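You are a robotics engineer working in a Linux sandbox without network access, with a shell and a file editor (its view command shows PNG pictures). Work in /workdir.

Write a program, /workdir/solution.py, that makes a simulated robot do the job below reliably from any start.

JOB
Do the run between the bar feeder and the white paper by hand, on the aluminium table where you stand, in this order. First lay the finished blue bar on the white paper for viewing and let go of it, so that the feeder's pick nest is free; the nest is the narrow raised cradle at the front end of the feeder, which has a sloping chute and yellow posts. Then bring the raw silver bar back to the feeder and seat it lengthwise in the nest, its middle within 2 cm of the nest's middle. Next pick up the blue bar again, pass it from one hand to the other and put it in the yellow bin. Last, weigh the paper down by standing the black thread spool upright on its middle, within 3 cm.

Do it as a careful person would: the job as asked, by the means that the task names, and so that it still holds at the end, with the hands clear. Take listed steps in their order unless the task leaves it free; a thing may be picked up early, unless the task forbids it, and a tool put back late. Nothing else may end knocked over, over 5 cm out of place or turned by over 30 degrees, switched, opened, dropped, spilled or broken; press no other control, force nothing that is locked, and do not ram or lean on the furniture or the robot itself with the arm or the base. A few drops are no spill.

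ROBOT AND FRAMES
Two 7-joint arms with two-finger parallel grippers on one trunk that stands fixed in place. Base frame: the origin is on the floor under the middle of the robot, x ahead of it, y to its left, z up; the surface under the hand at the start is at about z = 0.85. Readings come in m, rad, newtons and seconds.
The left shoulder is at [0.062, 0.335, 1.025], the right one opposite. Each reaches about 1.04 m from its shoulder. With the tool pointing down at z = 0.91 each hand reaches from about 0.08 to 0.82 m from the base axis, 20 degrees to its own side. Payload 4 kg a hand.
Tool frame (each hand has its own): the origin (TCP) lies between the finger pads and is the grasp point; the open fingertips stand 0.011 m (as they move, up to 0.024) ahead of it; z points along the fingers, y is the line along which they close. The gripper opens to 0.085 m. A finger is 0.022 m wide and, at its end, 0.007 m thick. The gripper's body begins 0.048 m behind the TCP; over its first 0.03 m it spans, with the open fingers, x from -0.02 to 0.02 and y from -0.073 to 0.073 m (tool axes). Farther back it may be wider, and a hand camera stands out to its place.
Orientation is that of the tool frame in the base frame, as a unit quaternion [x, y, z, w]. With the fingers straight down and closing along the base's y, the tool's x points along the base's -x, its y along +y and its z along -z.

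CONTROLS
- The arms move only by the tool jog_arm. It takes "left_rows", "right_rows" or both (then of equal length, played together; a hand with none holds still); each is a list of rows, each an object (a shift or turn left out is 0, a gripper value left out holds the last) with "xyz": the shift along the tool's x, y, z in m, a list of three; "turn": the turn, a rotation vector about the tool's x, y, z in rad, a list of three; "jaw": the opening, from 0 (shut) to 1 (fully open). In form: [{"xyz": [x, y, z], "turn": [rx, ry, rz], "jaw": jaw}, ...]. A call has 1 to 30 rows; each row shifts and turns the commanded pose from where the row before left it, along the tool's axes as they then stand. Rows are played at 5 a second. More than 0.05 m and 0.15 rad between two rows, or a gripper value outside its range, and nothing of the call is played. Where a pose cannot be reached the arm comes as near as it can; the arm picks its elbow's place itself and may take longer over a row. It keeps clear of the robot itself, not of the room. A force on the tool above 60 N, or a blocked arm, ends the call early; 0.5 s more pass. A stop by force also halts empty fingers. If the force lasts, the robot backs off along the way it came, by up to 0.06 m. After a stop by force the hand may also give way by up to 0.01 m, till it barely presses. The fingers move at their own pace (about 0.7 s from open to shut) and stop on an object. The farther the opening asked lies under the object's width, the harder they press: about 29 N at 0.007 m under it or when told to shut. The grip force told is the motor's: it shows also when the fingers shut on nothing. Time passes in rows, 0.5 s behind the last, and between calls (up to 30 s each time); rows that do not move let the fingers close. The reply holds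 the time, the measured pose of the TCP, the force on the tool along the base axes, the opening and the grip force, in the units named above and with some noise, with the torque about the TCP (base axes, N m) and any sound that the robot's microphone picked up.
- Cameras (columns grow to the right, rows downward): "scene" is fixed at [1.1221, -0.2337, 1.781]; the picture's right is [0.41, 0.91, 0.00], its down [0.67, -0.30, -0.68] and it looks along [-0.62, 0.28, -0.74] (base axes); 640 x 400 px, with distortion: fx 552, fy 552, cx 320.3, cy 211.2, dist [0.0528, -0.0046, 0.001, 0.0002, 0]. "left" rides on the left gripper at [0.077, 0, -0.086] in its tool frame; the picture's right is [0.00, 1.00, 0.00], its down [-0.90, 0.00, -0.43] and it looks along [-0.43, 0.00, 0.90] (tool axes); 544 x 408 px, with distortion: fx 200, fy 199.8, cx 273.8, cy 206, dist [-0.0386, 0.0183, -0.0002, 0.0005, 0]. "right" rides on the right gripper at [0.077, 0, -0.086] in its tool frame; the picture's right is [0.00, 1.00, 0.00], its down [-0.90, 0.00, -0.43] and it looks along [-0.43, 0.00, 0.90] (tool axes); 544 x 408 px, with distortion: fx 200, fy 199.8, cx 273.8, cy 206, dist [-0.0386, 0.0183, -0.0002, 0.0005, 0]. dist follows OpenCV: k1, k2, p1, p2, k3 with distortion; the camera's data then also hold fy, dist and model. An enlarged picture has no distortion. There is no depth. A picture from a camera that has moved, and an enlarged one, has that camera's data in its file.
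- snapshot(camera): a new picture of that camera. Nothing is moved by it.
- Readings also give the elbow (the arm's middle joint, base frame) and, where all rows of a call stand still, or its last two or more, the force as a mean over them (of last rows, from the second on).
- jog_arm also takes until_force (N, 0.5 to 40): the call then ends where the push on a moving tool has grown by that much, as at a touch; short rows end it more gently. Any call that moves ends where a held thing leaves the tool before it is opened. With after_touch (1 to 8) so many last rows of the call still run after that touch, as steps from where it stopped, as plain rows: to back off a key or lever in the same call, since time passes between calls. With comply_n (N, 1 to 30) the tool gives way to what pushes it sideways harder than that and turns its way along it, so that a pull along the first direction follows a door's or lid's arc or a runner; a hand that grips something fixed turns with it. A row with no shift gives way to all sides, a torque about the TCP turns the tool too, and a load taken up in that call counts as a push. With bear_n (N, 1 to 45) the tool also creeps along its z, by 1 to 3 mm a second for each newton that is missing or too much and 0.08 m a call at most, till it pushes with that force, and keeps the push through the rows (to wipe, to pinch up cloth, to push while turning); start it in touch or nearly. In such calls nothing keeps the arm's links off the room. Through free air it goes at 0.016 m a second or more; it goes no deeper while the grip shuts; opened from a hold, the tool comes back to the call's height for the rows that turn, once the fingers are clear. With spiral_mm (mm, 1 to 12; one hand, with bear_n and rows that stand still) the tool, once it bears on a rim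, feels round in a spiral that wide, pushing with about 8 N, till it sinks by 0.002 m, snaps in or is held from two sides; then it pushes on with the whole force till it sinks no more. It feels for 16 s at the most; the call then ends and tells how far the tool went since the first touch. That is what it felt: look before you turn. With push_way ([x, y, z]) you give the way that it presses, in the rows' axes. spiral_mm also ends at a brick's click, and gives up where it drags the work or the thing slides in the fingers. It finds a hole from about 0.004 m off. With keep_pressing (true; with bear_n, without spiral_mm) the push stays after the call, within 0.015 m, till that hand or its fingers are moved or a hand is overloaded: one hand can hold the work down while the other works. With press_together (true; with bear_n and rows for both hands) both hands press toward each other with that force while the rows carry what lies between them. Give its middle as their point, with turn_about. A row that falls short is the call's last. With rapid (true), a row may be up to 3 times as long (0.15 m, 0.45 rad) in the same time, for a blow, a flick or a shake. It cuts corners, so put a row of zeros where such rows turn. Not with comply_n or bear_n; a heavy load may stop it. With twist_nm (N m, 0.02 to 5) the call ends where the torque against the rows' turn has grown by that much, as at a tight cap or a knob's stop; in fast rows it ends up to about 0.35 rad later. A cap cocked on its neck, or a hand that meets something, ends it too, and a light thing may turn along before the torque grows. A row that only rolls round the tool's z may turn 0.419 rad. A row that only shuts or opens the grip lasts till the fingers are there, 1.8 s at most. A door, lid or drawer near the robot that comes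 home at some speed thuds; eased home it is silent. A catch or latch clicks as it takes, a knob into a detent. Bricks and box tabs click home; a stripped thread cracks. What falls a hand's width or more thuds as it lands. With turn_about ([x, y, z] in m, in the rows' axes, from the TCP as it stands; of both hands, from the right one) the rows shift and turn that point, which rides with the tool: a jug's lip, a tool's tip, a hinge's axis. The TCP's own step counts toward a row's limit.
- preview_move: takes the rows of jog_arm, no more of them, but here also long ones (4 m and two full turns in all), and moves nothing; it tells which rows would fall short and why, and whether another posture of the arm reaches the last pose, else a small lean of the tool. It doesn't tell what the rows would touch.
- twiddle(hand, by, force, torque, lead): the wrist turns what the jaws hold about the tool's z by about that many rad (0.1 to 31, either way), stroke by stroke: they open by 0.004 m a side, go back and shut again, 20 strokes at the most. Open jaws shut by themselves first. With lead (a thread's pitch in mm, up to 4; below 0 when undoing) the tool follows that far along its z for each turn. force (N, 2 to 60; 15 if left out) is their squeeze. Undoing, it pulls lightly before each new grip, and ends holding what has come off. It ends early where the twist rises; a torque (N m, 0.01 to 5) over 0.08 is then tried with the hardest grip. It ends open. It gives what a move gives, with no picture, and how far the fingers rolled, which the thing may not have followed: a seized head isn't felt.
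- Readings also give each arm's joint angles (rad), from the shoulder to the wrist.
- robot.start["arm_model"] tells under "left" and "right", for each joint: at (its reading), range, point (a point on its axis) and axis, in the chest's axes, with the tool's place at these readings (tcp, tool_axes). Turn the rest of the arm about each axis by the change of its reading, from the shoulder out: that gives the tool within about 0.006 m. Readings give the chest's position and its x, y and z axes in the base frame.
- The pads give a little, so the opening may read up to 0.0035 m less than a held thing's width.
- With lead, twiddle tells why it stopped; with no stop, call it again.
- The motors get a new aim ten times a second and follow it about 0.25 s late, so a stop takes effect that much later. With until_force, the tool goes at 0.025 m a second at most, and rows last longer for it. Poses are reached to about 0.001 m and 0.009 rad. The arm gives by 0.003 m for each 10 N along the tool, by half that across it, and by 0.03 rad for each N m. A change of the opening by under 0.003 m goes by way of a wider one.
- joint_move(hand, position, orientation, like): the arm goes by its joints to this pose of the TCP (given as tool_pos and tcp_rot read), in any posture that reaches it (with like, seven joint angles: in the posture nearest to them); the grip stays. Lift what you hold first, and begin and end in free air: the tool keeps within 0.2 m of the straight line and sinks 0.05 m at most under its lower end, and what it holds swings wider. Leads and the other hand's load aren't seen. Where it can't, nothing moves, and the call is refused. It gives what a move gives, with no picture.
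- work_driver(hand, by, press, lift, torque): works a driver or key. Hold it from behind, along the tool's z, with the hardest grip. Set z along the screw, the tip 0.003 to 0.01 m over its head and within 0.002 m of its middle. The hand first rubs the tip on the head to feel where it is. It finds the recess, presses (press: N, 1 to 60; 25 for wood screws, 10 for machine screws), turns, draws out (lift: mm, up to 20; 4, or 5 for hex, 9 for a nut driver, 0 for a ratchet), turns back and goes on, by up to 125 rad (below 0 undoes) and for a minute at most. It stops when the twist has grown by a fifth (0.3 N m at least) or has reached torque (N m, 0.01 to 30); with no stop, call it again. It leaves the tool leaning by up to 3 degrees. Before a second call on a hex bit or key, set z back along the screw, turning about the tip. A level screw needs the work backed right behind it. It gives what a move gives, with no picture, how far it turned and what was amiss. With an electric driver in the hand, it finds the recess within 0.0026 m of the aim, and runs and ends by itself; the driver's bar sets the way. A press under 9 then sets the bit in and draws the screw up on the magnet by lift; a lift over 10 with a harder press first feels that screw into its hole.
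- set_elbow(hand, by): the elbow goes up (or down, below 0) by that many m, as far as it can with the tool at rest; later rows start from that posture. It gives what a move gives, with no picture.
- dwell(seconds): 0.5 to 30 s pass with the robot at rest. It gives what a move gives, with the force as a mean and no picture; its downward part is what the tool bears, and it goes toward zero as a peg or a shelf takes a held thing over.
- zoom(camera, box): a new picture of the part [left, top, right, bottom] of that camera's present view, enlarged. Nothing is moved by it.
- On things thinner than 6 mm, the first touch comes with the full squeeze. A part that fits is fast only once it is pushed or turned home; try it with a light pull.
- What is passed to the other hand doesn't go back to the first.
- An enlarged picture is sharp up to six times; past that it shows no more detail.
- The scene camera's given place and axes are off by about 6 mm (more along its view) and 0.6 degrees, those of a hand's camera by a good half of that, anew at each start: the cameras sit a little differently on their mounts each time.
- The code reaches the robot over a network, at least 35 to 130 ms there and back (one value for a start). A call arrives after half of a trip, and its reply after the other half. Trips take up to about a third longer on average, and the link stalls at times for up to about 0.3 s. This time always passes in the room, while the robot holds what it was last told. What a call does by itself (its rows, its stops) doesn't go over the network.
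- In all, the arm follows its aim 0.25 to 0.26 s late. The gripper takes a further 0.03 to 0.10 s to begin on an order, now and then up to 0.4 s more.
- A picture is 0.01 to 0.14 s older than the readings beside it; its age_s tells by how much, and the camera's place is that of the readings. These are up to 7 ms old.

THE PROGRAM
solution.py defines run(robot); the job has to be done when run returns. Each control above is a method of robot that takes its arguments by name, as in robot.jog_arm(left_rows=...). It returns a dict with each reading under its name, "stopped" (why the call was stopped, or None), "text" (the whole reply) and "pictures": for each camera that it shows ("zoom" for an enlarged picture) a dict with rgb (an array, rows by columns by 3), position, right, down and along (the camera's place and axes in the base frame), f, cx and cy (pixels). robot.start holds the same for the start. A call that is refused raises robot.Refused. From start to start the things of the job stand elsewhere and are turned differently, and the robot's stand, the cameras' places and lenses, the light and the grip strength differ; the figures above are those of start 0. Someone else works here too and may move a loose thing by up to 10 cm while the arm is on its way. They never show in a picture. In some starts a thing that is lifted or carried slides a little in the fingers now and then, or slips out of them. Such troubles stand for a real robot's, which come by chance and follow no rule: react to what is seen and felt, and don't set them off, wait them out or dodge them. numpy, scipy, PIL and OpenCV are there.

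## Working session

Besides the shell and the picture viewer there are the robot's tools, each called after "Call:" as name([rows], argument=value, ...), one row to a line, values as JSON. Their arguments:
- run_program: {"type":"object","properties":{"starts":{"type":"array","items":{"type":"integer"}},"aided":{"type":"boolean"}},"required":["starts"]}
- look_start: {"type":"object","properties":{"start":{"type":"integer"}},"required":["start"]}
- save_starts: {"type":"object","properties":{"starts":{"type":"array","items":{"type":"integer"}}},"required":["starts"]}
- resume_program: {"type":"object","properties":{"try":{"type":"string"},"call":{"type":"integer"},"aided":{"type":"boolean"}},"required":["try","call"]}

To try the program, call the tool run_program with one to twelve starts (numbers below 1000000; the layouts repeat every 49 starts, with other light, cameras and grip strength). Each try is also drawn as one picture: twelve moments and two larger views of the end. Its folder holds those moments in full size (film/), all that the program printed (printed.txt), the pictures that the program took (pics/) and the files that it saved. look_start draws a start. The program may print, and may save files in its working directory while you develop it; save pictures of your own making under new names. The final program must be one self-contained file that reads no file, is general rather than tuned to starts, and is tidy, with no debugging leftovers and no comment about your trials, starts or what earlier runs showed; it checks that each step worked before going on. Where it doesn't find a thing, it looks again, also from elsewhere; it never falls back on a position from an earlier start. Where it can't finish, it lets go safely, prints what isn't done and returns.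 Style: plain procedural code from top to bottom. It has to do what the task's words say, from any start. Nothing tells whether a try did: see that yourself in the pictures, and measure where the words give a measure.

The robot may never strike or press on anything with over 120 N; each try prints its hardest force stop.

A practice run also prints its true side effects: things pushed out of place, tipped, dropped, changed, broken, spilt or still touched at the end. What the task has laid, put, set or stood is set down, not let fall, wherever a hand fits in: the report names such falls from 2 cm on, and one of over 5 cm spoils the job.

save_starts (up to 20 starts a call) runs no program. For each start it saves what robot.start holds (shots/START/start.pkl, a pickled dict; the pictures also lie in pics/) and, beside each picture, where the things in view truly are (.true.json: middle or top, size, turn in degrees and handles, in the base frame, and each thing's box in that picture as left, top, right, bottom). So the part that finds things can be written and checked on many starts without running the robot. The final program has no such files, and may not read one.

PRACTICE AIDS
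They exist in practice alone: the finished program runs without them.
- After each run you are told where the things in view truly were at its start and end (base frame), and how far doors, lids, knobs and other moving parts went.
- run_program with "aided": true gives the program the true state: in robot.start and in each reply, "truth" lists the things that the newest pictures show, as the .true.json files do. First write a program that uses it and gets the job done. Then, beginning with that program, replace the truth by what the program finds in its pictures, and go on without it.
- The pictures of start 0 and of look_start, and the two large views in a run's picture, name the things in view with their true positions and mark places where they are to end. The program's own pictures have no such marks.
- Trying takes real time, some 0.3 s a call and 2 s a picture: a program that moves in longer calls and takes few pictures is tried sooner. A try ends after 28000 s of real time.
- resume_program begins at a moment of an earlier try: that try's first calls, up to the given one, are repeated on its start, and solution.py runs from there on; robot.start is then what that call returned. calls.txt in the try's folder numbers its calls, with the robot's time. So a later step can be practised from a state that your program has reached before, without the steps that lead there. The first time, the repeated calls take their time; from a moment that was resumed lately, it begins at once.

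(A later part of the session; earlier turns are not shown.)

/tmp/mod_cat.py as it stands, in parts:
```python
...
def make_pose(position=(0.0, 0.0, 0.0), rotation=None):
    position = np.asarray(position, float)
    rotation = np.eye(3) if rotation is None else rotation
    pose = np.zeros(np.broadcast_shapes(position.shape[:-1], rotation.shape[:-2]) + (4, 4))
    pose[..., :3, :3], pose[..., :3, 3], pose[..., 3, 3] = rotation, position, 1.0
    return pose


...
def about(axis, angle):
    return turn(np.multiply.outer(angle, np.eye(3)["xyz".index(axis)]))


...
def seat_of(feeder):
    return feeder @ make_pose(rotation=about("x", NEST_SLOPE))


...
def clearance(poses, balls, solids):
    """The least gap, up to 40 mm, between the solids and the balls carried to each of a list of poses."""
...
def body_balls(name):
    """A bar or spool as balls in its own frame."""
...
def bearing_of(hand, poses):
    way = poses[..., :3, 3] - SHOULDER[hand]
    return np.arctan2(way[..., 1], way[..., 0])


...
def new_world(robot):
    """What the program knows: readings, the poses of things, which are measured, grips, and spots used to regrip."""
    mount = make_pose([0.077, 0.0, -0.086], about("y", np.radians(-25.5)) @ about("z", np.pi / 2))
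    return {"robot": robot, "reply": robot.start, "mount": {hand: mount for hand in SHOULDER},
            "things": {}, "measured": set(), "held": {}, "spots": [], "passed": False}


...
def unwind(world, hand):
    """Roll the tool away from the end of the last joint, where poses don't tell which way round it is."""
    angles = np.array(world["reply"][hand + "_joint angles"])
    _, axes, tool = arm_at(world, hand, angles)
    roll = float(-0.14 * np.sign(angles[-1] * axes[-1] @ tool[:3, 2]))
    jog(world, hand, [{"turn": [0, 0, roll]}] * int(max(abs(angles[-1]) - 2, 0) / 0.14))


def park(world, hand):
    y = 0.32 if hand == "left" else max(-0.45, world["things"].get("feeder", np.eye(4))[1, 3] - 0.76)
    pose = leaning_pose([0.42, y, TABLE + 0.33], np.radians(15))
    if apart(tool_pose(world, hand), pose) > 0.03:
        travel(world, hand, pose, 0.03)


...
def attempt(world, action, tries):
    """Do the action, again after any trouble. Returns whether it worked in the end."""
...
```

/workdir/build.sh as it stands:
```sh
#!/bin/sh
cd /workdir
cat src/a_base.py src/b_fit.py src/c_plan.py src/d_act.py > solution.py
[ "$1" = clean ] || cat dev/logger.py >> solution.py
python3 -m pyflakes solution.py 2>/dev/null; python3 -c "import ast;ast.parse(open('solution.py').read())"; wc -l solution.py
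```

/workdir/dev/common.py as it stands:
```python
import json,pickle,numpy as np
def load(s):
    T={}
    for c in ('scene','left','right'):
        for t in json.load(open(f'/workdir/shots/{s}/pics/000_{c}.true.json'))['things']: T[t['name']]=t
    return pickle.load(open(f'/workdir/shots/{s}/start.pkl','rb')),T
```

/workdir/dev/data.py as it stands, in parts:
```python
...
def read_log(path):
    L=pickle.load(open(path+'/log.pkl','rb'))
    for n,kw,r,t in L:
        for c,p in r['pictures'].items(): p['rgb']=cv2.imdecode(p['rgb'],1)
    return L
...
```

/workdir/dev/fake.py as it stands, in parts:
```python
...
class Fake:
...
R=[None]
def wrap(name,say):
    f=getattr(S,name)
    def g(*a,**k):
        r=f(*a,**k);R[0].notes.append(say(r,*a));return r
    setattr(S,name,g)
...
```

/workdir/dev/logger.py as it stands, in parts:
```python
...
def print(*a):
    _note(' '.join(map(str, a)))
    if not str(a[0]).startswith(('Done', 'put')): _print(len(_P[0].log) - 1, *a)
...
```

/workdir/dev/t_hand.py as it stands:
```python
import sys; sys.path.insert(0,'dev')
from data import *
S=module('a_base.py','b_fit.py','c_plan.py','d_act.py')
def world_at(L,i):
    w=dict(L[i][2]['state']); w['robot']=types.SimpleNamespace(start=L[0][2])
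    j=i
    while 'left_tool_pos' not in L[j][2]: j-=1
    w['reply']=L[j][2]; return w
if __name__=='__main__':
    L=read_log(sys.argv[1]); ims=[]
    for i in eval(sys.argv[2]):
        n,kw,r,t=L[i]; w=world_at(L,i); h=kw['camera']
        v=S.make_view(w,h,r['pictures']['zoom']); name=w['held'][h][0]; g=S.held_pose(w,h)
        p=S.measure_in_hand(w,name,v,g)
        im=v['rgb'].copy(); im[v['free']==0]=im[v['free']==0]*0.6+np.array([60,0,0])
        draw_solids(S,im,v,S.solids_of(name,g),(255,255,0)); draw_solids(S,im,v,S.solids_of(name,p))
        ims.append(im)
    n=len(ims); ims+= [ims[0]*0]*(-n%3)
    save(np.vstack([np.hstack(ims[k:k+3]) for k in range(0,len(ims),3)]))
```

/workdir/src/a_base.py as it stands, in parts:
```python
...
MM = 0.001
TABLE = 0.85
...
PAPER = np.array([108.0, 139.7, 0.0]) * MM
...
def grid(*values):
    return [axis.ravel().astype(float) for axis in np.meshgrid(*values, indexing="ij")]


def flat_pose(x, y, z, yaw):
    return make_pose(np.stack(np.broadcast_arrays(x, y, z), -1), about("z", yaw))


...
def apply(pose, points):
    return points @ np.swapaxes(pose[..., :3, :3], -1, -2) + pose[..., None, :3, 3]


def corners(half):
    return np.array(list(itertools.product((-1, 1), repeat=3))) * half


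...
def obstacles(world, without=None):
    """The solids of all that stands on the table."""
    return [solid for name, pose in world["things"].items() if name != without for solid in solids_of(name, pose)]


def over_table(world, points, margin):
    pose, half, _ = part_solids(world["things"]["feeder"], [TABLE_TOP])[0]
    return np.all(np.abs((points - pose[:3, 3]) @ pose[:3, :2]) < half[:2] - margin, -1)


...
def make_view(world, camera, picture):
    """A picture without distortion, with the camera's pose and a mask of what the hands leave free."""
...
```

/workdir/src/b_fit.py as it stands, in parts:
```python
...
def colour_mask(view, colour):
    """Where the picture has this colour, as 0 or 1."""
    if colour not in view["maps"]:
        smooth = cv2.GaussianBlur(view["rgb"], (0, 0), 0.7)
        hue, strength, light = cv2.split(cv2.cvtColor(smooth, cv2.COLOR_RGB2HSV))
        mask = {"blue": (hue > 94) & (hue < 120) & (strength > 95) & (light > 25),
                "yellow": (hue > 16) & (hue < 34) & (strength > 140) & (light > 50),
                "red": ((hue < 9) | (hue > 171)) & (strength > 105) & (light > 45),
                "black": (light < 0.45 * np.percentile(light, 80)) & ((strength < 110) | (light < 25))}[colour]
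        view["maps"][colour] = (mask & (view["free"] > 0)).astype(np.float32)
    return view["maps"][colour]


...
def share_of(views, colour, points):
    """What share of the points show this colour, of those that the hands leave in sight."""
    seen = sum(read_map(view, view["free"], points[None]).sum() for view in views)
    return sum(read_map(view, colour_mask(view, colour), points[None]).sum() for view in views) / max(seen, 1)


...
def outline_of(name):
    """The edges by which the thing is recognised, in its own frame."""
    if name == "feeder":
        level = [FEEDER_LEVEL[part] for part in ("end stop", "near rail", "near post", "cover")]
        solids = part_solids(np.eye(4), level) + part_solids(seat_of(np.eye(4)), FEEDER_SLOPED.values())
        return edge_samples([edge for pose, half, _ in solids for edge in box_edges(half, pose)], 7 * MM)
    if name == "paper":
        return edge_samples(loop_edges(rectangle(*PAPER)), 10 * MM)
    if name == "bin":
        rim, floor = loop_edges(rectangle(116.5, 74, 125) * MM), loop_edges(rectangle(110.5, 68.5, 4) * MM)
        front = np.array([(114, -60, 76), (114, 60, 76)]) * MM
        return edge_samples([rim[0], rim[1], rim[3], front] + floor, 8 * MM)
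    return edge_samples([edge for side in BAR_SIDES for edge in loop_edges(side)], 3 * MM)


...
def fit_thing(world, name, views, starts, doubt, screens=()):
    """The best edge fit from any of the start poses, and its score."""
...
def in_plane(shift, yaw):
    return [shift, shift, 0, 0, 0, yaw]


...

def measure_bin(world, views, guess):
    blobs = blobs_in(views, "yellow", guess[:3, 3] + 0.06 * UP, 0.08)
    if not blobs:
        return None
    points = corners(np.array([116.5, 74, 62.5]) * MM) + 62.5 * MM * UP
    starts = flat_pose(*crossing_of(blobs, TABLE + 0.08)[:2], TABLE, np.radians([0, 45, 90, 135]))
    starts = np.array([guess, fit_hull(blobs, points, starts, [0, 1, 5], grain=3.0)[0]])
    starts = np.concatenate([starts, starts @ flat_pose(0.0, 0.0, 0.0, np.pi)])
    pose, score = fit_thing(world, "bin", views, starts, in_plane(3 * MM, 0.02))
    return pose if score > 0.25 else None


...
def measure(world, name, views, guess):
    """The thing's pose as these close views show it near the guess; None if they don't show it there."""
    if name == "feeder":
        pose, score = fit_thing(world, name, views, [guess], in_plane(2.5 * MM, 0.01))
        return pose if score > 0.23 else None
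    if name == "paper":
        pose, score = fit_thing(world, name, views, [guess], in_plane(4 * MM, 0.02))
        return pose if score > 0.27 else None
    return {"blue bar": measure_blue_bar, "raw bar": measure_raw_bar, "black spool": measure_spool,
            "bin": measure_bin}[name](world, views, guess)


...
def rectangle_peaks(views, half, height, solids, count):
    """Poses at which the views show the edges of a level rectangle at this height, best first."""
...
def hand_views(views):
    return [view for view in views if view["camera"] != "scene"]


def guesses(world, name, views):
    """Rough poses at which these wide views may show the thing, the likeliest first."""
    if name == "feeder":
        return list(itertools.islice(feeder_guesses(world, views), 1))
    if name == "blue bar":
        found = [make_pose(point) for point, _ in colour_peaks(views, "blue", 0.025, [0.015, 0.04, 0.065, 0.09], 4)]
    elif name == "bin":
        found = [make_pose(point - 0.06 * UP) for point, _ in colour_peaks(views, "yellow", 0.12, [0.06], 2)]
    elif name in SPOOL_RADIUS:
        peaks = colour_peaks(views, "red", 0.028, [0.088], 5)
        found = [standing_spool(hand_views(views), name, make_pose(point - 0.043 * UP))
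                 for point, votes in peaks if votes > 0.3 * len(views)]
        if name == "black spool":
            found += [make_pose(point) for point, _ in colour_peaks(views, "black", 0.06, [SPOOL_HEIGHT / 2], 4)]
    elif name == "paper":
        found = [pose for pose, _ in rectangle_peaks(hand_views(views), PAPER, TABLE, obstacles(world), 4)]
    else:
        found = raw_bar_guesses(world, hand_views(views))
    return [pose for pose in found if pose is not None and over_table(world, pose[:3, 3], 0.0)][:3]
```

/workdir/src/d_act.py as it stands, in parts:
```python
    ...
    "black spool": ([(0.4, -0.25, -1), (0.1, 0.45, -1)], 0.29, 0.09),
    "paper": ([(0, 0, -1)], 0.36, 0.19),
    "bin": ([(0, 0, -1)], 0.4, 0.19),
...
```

View /workdir/dev/v.png

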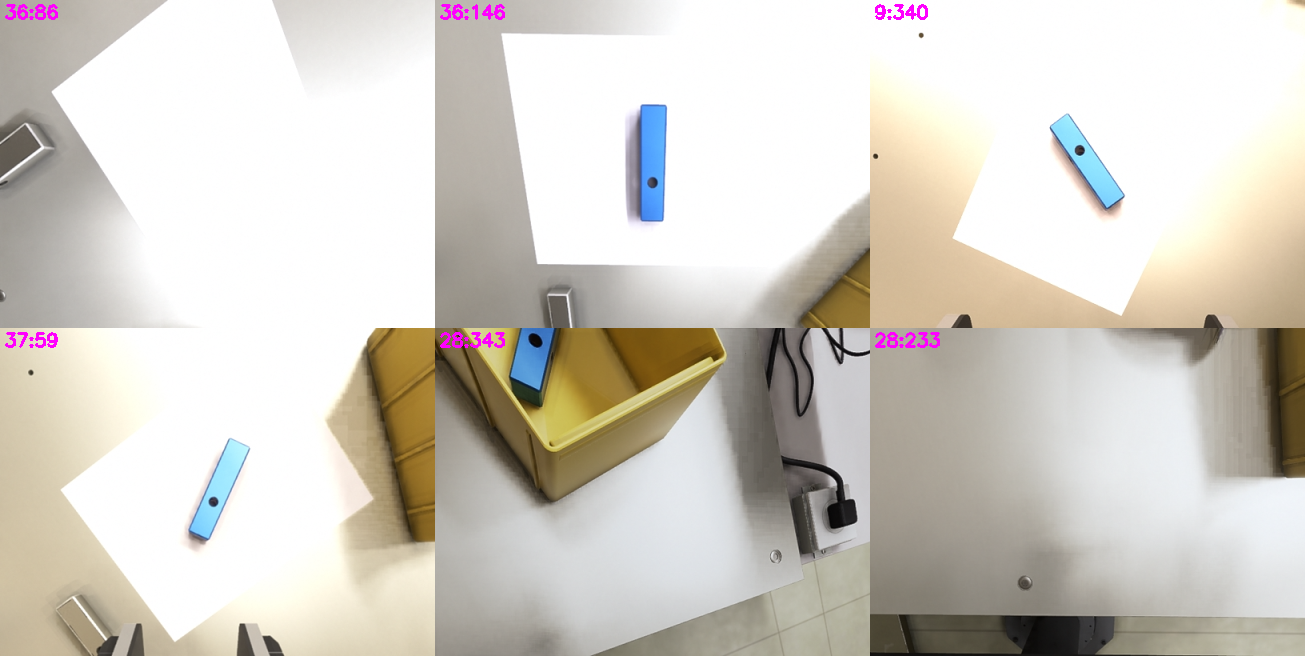

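```bash
cd /workdir; python3 - <<'EOF'
def sub(f,a,b):
    s=open(f).read(); assert s.count(a)==1,(f,a,s.count(a)); open(f,'w').write(s.replace(a,b))
A,B,C,D='src/a_base.py','src/b_fit.py','src/c_plan.py','src/d_act.py'
sub(B,'''                "black": (light''','''                "glare": (light > 252) & (strength < 8),
                "black": (light''')
sub(B,'''    if name == "paper":
        pose, score = fit_thing(world, name, views, [guess], in_plane(4 * MM, 0.02))
        return pose if score > 0.27 else None
    return {"blue bar": measure_blue_bar, "raw bar": measure_raw_bar, "black spool": measure_spool,
            "bin": measure_bin}[name](world, views, guess)
''','''    return {"blue bar": measure_blue_bar, "raw bar": measure_raw_bar, "black spool": measure_spool,
            "bin": measure_bin, "paper": measure_paper}[name](world, views, guess)
''')
sub(B,'''def measure_bin(world, views, guess):''','''def measure_paper(world, views, guess):
    """Glare on the table may hide a part of the outline; the table's own corner must not be taken for it."""
    starts = guess @ flat_pose(*grid((-0.015, 0, 0.015), (-0.015, 0, 0.015)), 0.0, 0.0)
    pose, score = fit_thing(world, "paper", views, starts, in_plane(4 * MM, 0.03))
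    border = apply(pose, 1.05 * outline_of("paper")[0])
    needed = max(0.22, 0.36 * (1 - share_of(views, "glare", border)))
    return pose if score > needed and over_table(world, border, 0.06).all() else None


def measure_bin(world, views, guess):''')
sub(D,'''"paper": ([(0, 0, -1)], 0.36, 0.19),''','''"paper": ([(0, 0, -1), (0.7, 0, -1)], 0.36, 0.19),''')
sub(B,'''    elif name == "paper":
        found = [pose for pose, _ in rectangle_peaks(hand_views(views), PAPER, TABLE, obstacles(world), 4)]
''','''    elif name == "paper":
        found = [pose for pose, _ in rectangle_peaks(hand_views(views), PAPER, TABLE, obstacles(world), 6)
                 if over_table(world, apply(pose, corners(PAPER)), 0.06).all()]
''')
EOF
./build.sh; awk 'length>120{print FILENAME": "FNR}' src/*.py; cd dev; OMP_NUM_THREADS=1 python3 - <<'EOF'
from t_hand import *
for a in '011_start36:86 011_start36:146 010_start9:340 011_start37:59 011_start28:343 011_start28:233 011_start39:216 011_start28:229'.split():
    p,i=a.split(':');i=int(i);L=read_log('/workdir/runs/'+p);n,kw,r,t=L[i];w=world_at(L,i);v=S.make_view(w,kw['camera'],list(r['pictures'].values())[0])
    g=w['things']['paper'] if i not in(343,233) else L[345][2]['state']['things']['paper']
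    import time;t=time.time();P=S.measure(w,'paper',[v],g)
    print(a,None if P is None else P[:2,3].round(3),'%.2f'%S.share_of([v],'glare',S.apply(g,1.05*S.outline_of('paper')[0])),'%.1fs'%(time.time()-t))
EOF
```

```text
1727 solution.py
011_start36:86 [0.568 0.102] 0.58 1.2s
011_start36:146 [0.568 0.102] 0.36 1.3s
010_start9:340 [ 0.671 -0.099] 0.52 1.3s
011_start37:59 [ 0.717 -0.147] 0.33 1.3s
011_start28:343 None 0.00 1.1s
011_start28:233 None 0.00 1.0s
011_start39:216 [ 0.701 -0.109] 0.00 1.3s
011_start28:229 None 0.00 1.3s
```

```bash
cd /workdir/dev; cat > t_lie.py <<'EOF'
from fake import *
rng=np.random.default_rng(int(sys.argv[1]))
for n in range(int(sys.argv[2])):
    k=int(rng.choice([3,5,1,37,36,0,28,16,13,21]));r=R[0]=Fake(k);t=time.time()
    r.T.pop('blue bar');r.T['raw bar']=S.seat_of(r.T['feeder']);s0=r.T.pop('black spool')
    w=S.new_world(r);w['things']=dict(r.T);w['passed']=True
    while 1:
        u=rng.random();c=s0[:3,3]*u+(1-u)*r.T['paper'][:3,3]+rng.normal(0,.06,3)
        P=S.flat_pose(c[0],c[1],.85+.0355,rng.uniform(0,6.3))@S.make_pose(rotation=S.about('y',np.pi/2))
        if S.clearance(P[None],S.body_balls('black spool'),S.obstacles(w))[0]>0 and S.over_table(w,P[:3,3],.05):break
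    r.T['black spool']=w['things']['black spool']=P
    for h in('left','right'): S.unwind(w,h);S.park(w,h)
    ok=S.attempt(w,S.stand_spool_on_paper,3)
    print(k,ok,'%.0fs c%d'%(time.time()-t,r.calls),np.round(P[:2,3],2),'%.0f'%np.degrees(S.wrap(np.arctan2(P[1,2],P[0,2])-S.bearing_of('left',P))),' | '.join(n for n in r.notes if 'j6 0.01' not in n)[:260],flush=True)
EOF
OMP_NUM_THREADS=1 timeout 560 python3 t_lie.py 1 16 > f1.txt 2>&1 & OMP_NUM_THREADS=1 timeout 550 python3 t_lie.py 2 16; wait; cat f1.txt
```

```text
Traceback (most recent call last):
  File "/workdir/dev/t_lie.py", line 13, in <module>
    ok=S.attempt(w,S.stand_spool_on_paper,3)
  File "/tmp/mod_cat.py", line 1626, in attempt
    action(world)
    ~~~~~~^^^^^^^
  File "/tmp/mod_cat.py", line 1609, in stand_spool_on_paper
    bring(world, "left", "black spool", "paper")
    ~~~~~^^^^^^^^^^^^^^^^^^^^^^^^^^^^^^^^^^^^^^^
  File "/tmp/mod_cat.py", line 1529, in bring
    target = place if world["held"] else pick(world, hand, name, place)
                                         ~~~~^^^^^^^^^^^^^^^^^^^^^^^^^^
  File "/tmp/mod_cat.py", line 1468, in pick
    squeeze(world, hand, name)
    ~~~~~~~^^^^^^^^^^^^^^^^^^^
  File "/tmp/mod_cat.py", line 1258, in squeeze
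    set_opening(world, hand, WIDTH[name] - 0.018 if name in SPOOL_RADIUS else 0.0)
    ~~~~~~~~~~~^^^^^^^^^^^^^^^^^^^^^^^^^^^^^^^^^^^^^^^^^^^^^^^^^^^^^^^^^^^^^^^^^^^
  File "/tmp/mod_cat.py", line 1253, in set_opening
    jog(world, hand, [{"jaw": float(np.clip(opening / FULL_OPENING, 0, 1))}])
    ~~~^^^^^^^^^^^^^^^^^^^^^^^^^^^^^^^^^^^^^^^^^^^^^^^^^^^^^^^^^^^^^^^^^^^^^^
  File "/tmp/mod_cat.py", line 1218, in jog
    world["reply"] = world["robot"].jog_arm(**{hand + "_rows": rows + [{"xyz": [0, 0, 0]}]}, **options)
                     ~~~~~~~~~~~~~~~~~~~~~~^^^^^^^^^^^^^^^^^^^^^^^^^^^^^^^^^^^^^^^^^^^^^^^^^^^^^^^^^^^^
  File "/workdir/dev/fake.py", line 32, in jog_arm
    n=min(S.WIDTH,key=lambda n:np.linalg.norm(s.T[n][:3,3]-P[:3,3]));op=S.WIDTH[n];s.held[h]=(n,np.linalg.inv(s.T[n])@P)
  File "/workdir/dev/fake.py", line 32, in <lambda>
    n=min(S.WIDTH,key=lambda n:np.linalg.norm(s.T[n][:3,3]-P[:3,3]));op=S.WIDTH[n];s.held[h]=(n,np.linalg.inv(s.T[n])@P)
                                              ~~~^^^
KeyError: 'blue bar'Traceback (most recent call last):
  File "/workdir/dev/t_lie.py", line 13, in <module>
    ok=S.attempt(w,S.stand_spool_on_paper,3)
  File "/tmp/mod_cat.py", line 1626, in attempt
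    action(world)
    ~~~~~~^^^^^^^
  File "/tmp/mod_cat.py", line 1609, in stand_spool_on_paper
    bring(world, "left", "black spool", "paper")
    ~~~~~^^^^^^^^^^^^^^^^^^^^^^^^^^^^^^^^^^^^^^^
  File "/tmp/mod_cat.py", line 1529, in bring
    target = place if world["held"] else pick(world, hand, name, place)
                                         ~~~~^^^^^^^^^^^^^^^^^^^^^^^^^^
  File "/tmp/mod_cat.py", line 1468, in pick
    squeeze(world, hand, name)
    ~~~~~~~^^^^^^^^^^^^^^^^^^^
  File "/tmp/mod_cat.py", line 1258, in squeeze
    set_opening(world, hand, WIDTH[name] - 0.018 if name in SPOOL_RADIUS else 0.0)
    ~~~~~~~~~~~^^^^^^^^^^^^^^^^^^^^^^^^^^^^^^^^^^^^^^^^^^^^^^^^^^^^^^^^^^^^^^^^^^^
  File "/tmp/mod_cat.py", line 1253, in set_opening
    jog(world, hand, [{"jaw": float(np.clip(opening / FULL_OPENING, 0, 1))}])
    ~~~^^^^^^^^^^^^^^^^^^^^^^^^^^^^^^^^^^^^^^^^^^^^^^^^^^^^^^^^^^^^^^^^^^^^^^
  File "/tmp/mod_cat.py", line 1218, in jog
    world["reply"] = world["robot"].jog_arm(**{hand + "_rows": rows + [{"xyz": [0, 0, 0]}]}, **options)
                     ~~~~~~~~~~~~~~~~~~~~~~^^^^^^^^^^^^^^^^^^^^^^^^^^^^^^^^^^^^^^^^^^^^^^^^^^^^^^^^^^^^
  File "/workdir/dev/fake.py", line 32, in jog_arm
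    n=min(S.WIDTH,key=lambda n:np.linalg.norm(s.T[n][:3,3]-P[:3,3]));op=S.WIDTH[n];s.held[h]=(n,np.linalg.inv(s.T[n])@P)
  File "/workdir/dev/fake.py", line 32, in <lambda>
    n=min(S.WIDTH,key=lambda n:np.linalg.norm(s.T[n][:3,3]-P[:3,3]));op=S.WIDTH[n];s.held[h]=(n,np.linalg.inv(s.T[n])@P)
                                              ~~~^^^
KeyError: 'blue bar'
```

```bash
cd /workdir && ls -la . src dev && wc -l src/*.py && cat build.sh && cat dev/t_lie.py
```

```text
.:
total 124
drwxr-xr-x  8 agent agent  4096 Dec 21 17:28 .
drwxr-xr-x 22 root  root   4096 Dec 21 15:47 ..
-rwxr-xr-x  1 agent agent   273 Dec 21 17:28 build.sh
drwxr-xr-x  3 agent agent  4096 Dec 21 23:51 dev
drwxr-xr-x  2 agent agent  4096 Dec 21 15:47 pics
drwxr-xr-x 70 agent agent  4096 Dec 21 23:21 runs
drwxr-xr-x 42 agent agent  4096 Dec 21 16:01 shots
-rw-r--r--  1 agent agent 86426 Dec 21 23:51 solution.py
drwxr-xr-x  2 agent agent  4096 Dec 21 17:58 src
drwxr-xr-x  3 agent agent  4096 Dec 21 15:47 start0

dev:
total 14188
drwxr-xr-x 3 agent agent    4096 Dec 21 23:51 .
drwxr-xr-x 8 agent agent    4096 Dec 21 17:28 ..
-rw-r--r-- 1 agent agent    2714 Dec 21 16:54 blue.pkl
-rwxr-xr-x 1 agent agent     166 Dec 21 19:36 build_drop.sh
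-rw-r--r-- 1 agent agent    2300 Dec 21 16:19 collect1.py
-rw-r--r-- 1 agent agent     266 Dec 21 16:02 common.py
-rw-r--r-- 1 agent agent    2474 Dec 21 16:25 data.py
-rw-r--r-- 1 agent agent    2934 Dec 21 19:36 dropper.py
-rw-r--r-- 1 agent agent    1766 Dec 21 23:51 f1.txt
-rw-r--r-- 1 agent agent    1410 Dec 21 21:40 f2.txt
-rw-r--r-- 1 agent agent    4673 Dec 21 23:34 fake.py
-rw-r--r-- 1 agent agent     140 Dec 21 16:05 grid.py
-rw-r--r-- 1 agent agent    1284 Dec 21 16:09 lib0.py
-rw-r--r-- 1 agent agent    4200 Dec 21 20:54 logger.py
-rw-r--r-- 1 agent agent 4030111 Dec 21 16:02 m0.png
-rw-r--r-- 1 agent agent 4037947 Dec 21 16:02 m1.png
-rw-r--r-- 1 agent agent 3997581 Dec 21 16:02 m2.png
-rw-r--r-- 1 agent agent    3562 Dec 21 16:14 meas.py
-rw-r--r-- 1 agent agent     972 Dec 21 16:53 mk_blue.py
-rw-r--r-- 1 agent agent     873 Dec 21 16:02 montage.py
-rw-r--r-- 1 agent agent    1576 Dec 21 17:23 o2.txt
-rw-r--r-- 1 agent agent     826 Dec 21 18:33 pic.py
-rw-r--r-- 1 agent agent     889 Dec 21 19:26 show.py
drwxr-xr-x 2 agent agent    4096 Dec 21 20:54 src_bak_010
-rw-r--r-- 1 agent agent     676 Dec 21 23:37 t_bin.py
-rw-r--r-- 1 agent agent     794 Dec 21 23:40 t_bins.py
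-rw-r--r-- 1 agent agent     842 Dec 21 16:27 t_cal.py
-rw-r--r-- 1 agent agent     705 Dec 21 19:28 t_dark.py
-rw-r--r-- 1 agent agent    1090 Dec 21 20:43 t_empty.py
-rw-r--r-- 1 agent agent     581 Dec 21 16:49 t_f15.py
-rw-r--r-- 1 agent agent     742 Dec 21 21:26 t_far.py
-rw-r--r-- 1 agent agent    1864 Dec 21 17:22 t_find.py
-rw-r--r-- 1 agent agent     899 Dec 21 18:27 t_hand.py
-rw-r--r-- 1 agent agent    2267 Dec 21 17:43 t_ik.py
-rw-r--r-- 1 agent agent    1425 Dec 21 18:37 t_inhand.py
-rw-r--r-- 1 agent agent    1015 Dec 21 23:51 t_lie.py
-rw-r--r-- 1 agent agent     641 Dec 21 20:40 t_look.py
-rw-r--r-- 1 agent agent     862 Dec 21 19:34 t_lying.py
-rw-r--r-- 1 agent agent    1070 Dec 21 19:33 t_lying2.py
-rw-r--r-- 1 agent agent    1196 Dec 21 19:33 t_lying3.py
-rw-r--r-- 1 agent agent    1035 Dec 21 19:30 t_moves.py
-rw-r--r-- 1 agent agent    1786 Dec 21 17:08 t_opt.py
-rw-r--r-- 1 agent agent    4174 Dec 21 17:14 t_plan.py
-rw-r--r-- 1 agent agent    1522 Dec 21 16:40 t_raw.py
-rw-r--r-- 1 agent agent     862 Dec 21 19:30 t_slips.py
-rw-r--r-- 1 agent agent     721 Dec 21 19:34 t_spool.py
-rw-r--r-- 1 agent agent     958 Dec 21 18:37 t_survey.py
-rw-r--r-- 1 agent agent     824 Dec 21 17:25 t_v.py
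-rw-r--r-- 1 agent agent    2417 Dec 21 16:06 tri.py
-rw-r--r-- 1 agent agent  810333 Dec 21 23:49 v.png
-rw-r--r-- 1 agent agent 1447180 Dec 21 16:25 v2.png

src:
total 100
drwxr-xr-x 2 agent agent  4096 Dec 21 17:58 .
drwxr-xr-x 8 agent agent  4096 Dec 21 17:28 ..
-rw-r--r-- 1 agent agent 20629 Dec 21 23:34 a_base.py
-rw-r--r-- 1 agent agent 25138 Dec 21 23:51 b_fit.py
-rw-r--r-- 1 agent agent 16830 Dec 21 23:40 c_plan.py
-rw-r--r-- 1 agent agent 19629 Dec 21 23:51 d_act.py
  451 src/a_base.py
  470 src/b_fit.py
  290 src/c_plan.py
  445 src/d_act.py
 1656 total
#!/bin/sh
cd /workdir
cat src/a_base.py src/b_fit.py src/c_plan.py src/d_act.py > solution.py
[ "$1" = clean ] || cat dev/logger.py >> solution.py
python3 -m pyflakes solution.py 2>/dev/null; python3 -c "import ast;ast.parse(open('solution.py').read())"; wc -l solution.py
from fake import *
rng=np.random.default_rng(int(sys.argv[1]))
for n in range(int(sys.argv[2])):
    k=int(rng.choice([3,5,1,37,36,0,28,16,13,21]));r=R[0]=Fake(k);t=time.time()
    r.T.pop('blue bar');r.T['raw bar']=S.seat_of(r.T['feeder']);s0=r.T.pop('black spool')
    w=S.new_world(r);w['things']=dict(r.T);w['passed']=True
    while 1:
        u=rng.random();c=s0[:3,3]*u+(1-u)*r.T['paper'][:3,3]+rng.normal(0,.06,3)
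        P=S.flat_pose(c[0],c[1],.85+.0355,rng.uniform(0,6.3))@S.make_pose(rotation=S.about('y',np.pi/2))
        if S.clearance(P[None],S.body_balls('black spool'),S.obstacles(w))[0]>0 and S.over_table(w,P[:3,3],.05):break
    r.T['black spool']=w['things']['black spool']=P
    for h in('left','right'): S.unwind(w,h);S.park(w,h)
    ok=S.attempt(w,S.stand_spool_on_paper,3)
    print(k,ok,'%.0fs c%d'%(time.time()-t,r.calls),np.round(P[:2,3],2),'%.0f'%np.degrees(S.wrap(np.arctan2(P[1,2],P[0,2])-S.bearing_of('left',P))),' | '.join(n for n in r.notes if 'j6 0.01' not in n)[:260],flush=True)
```

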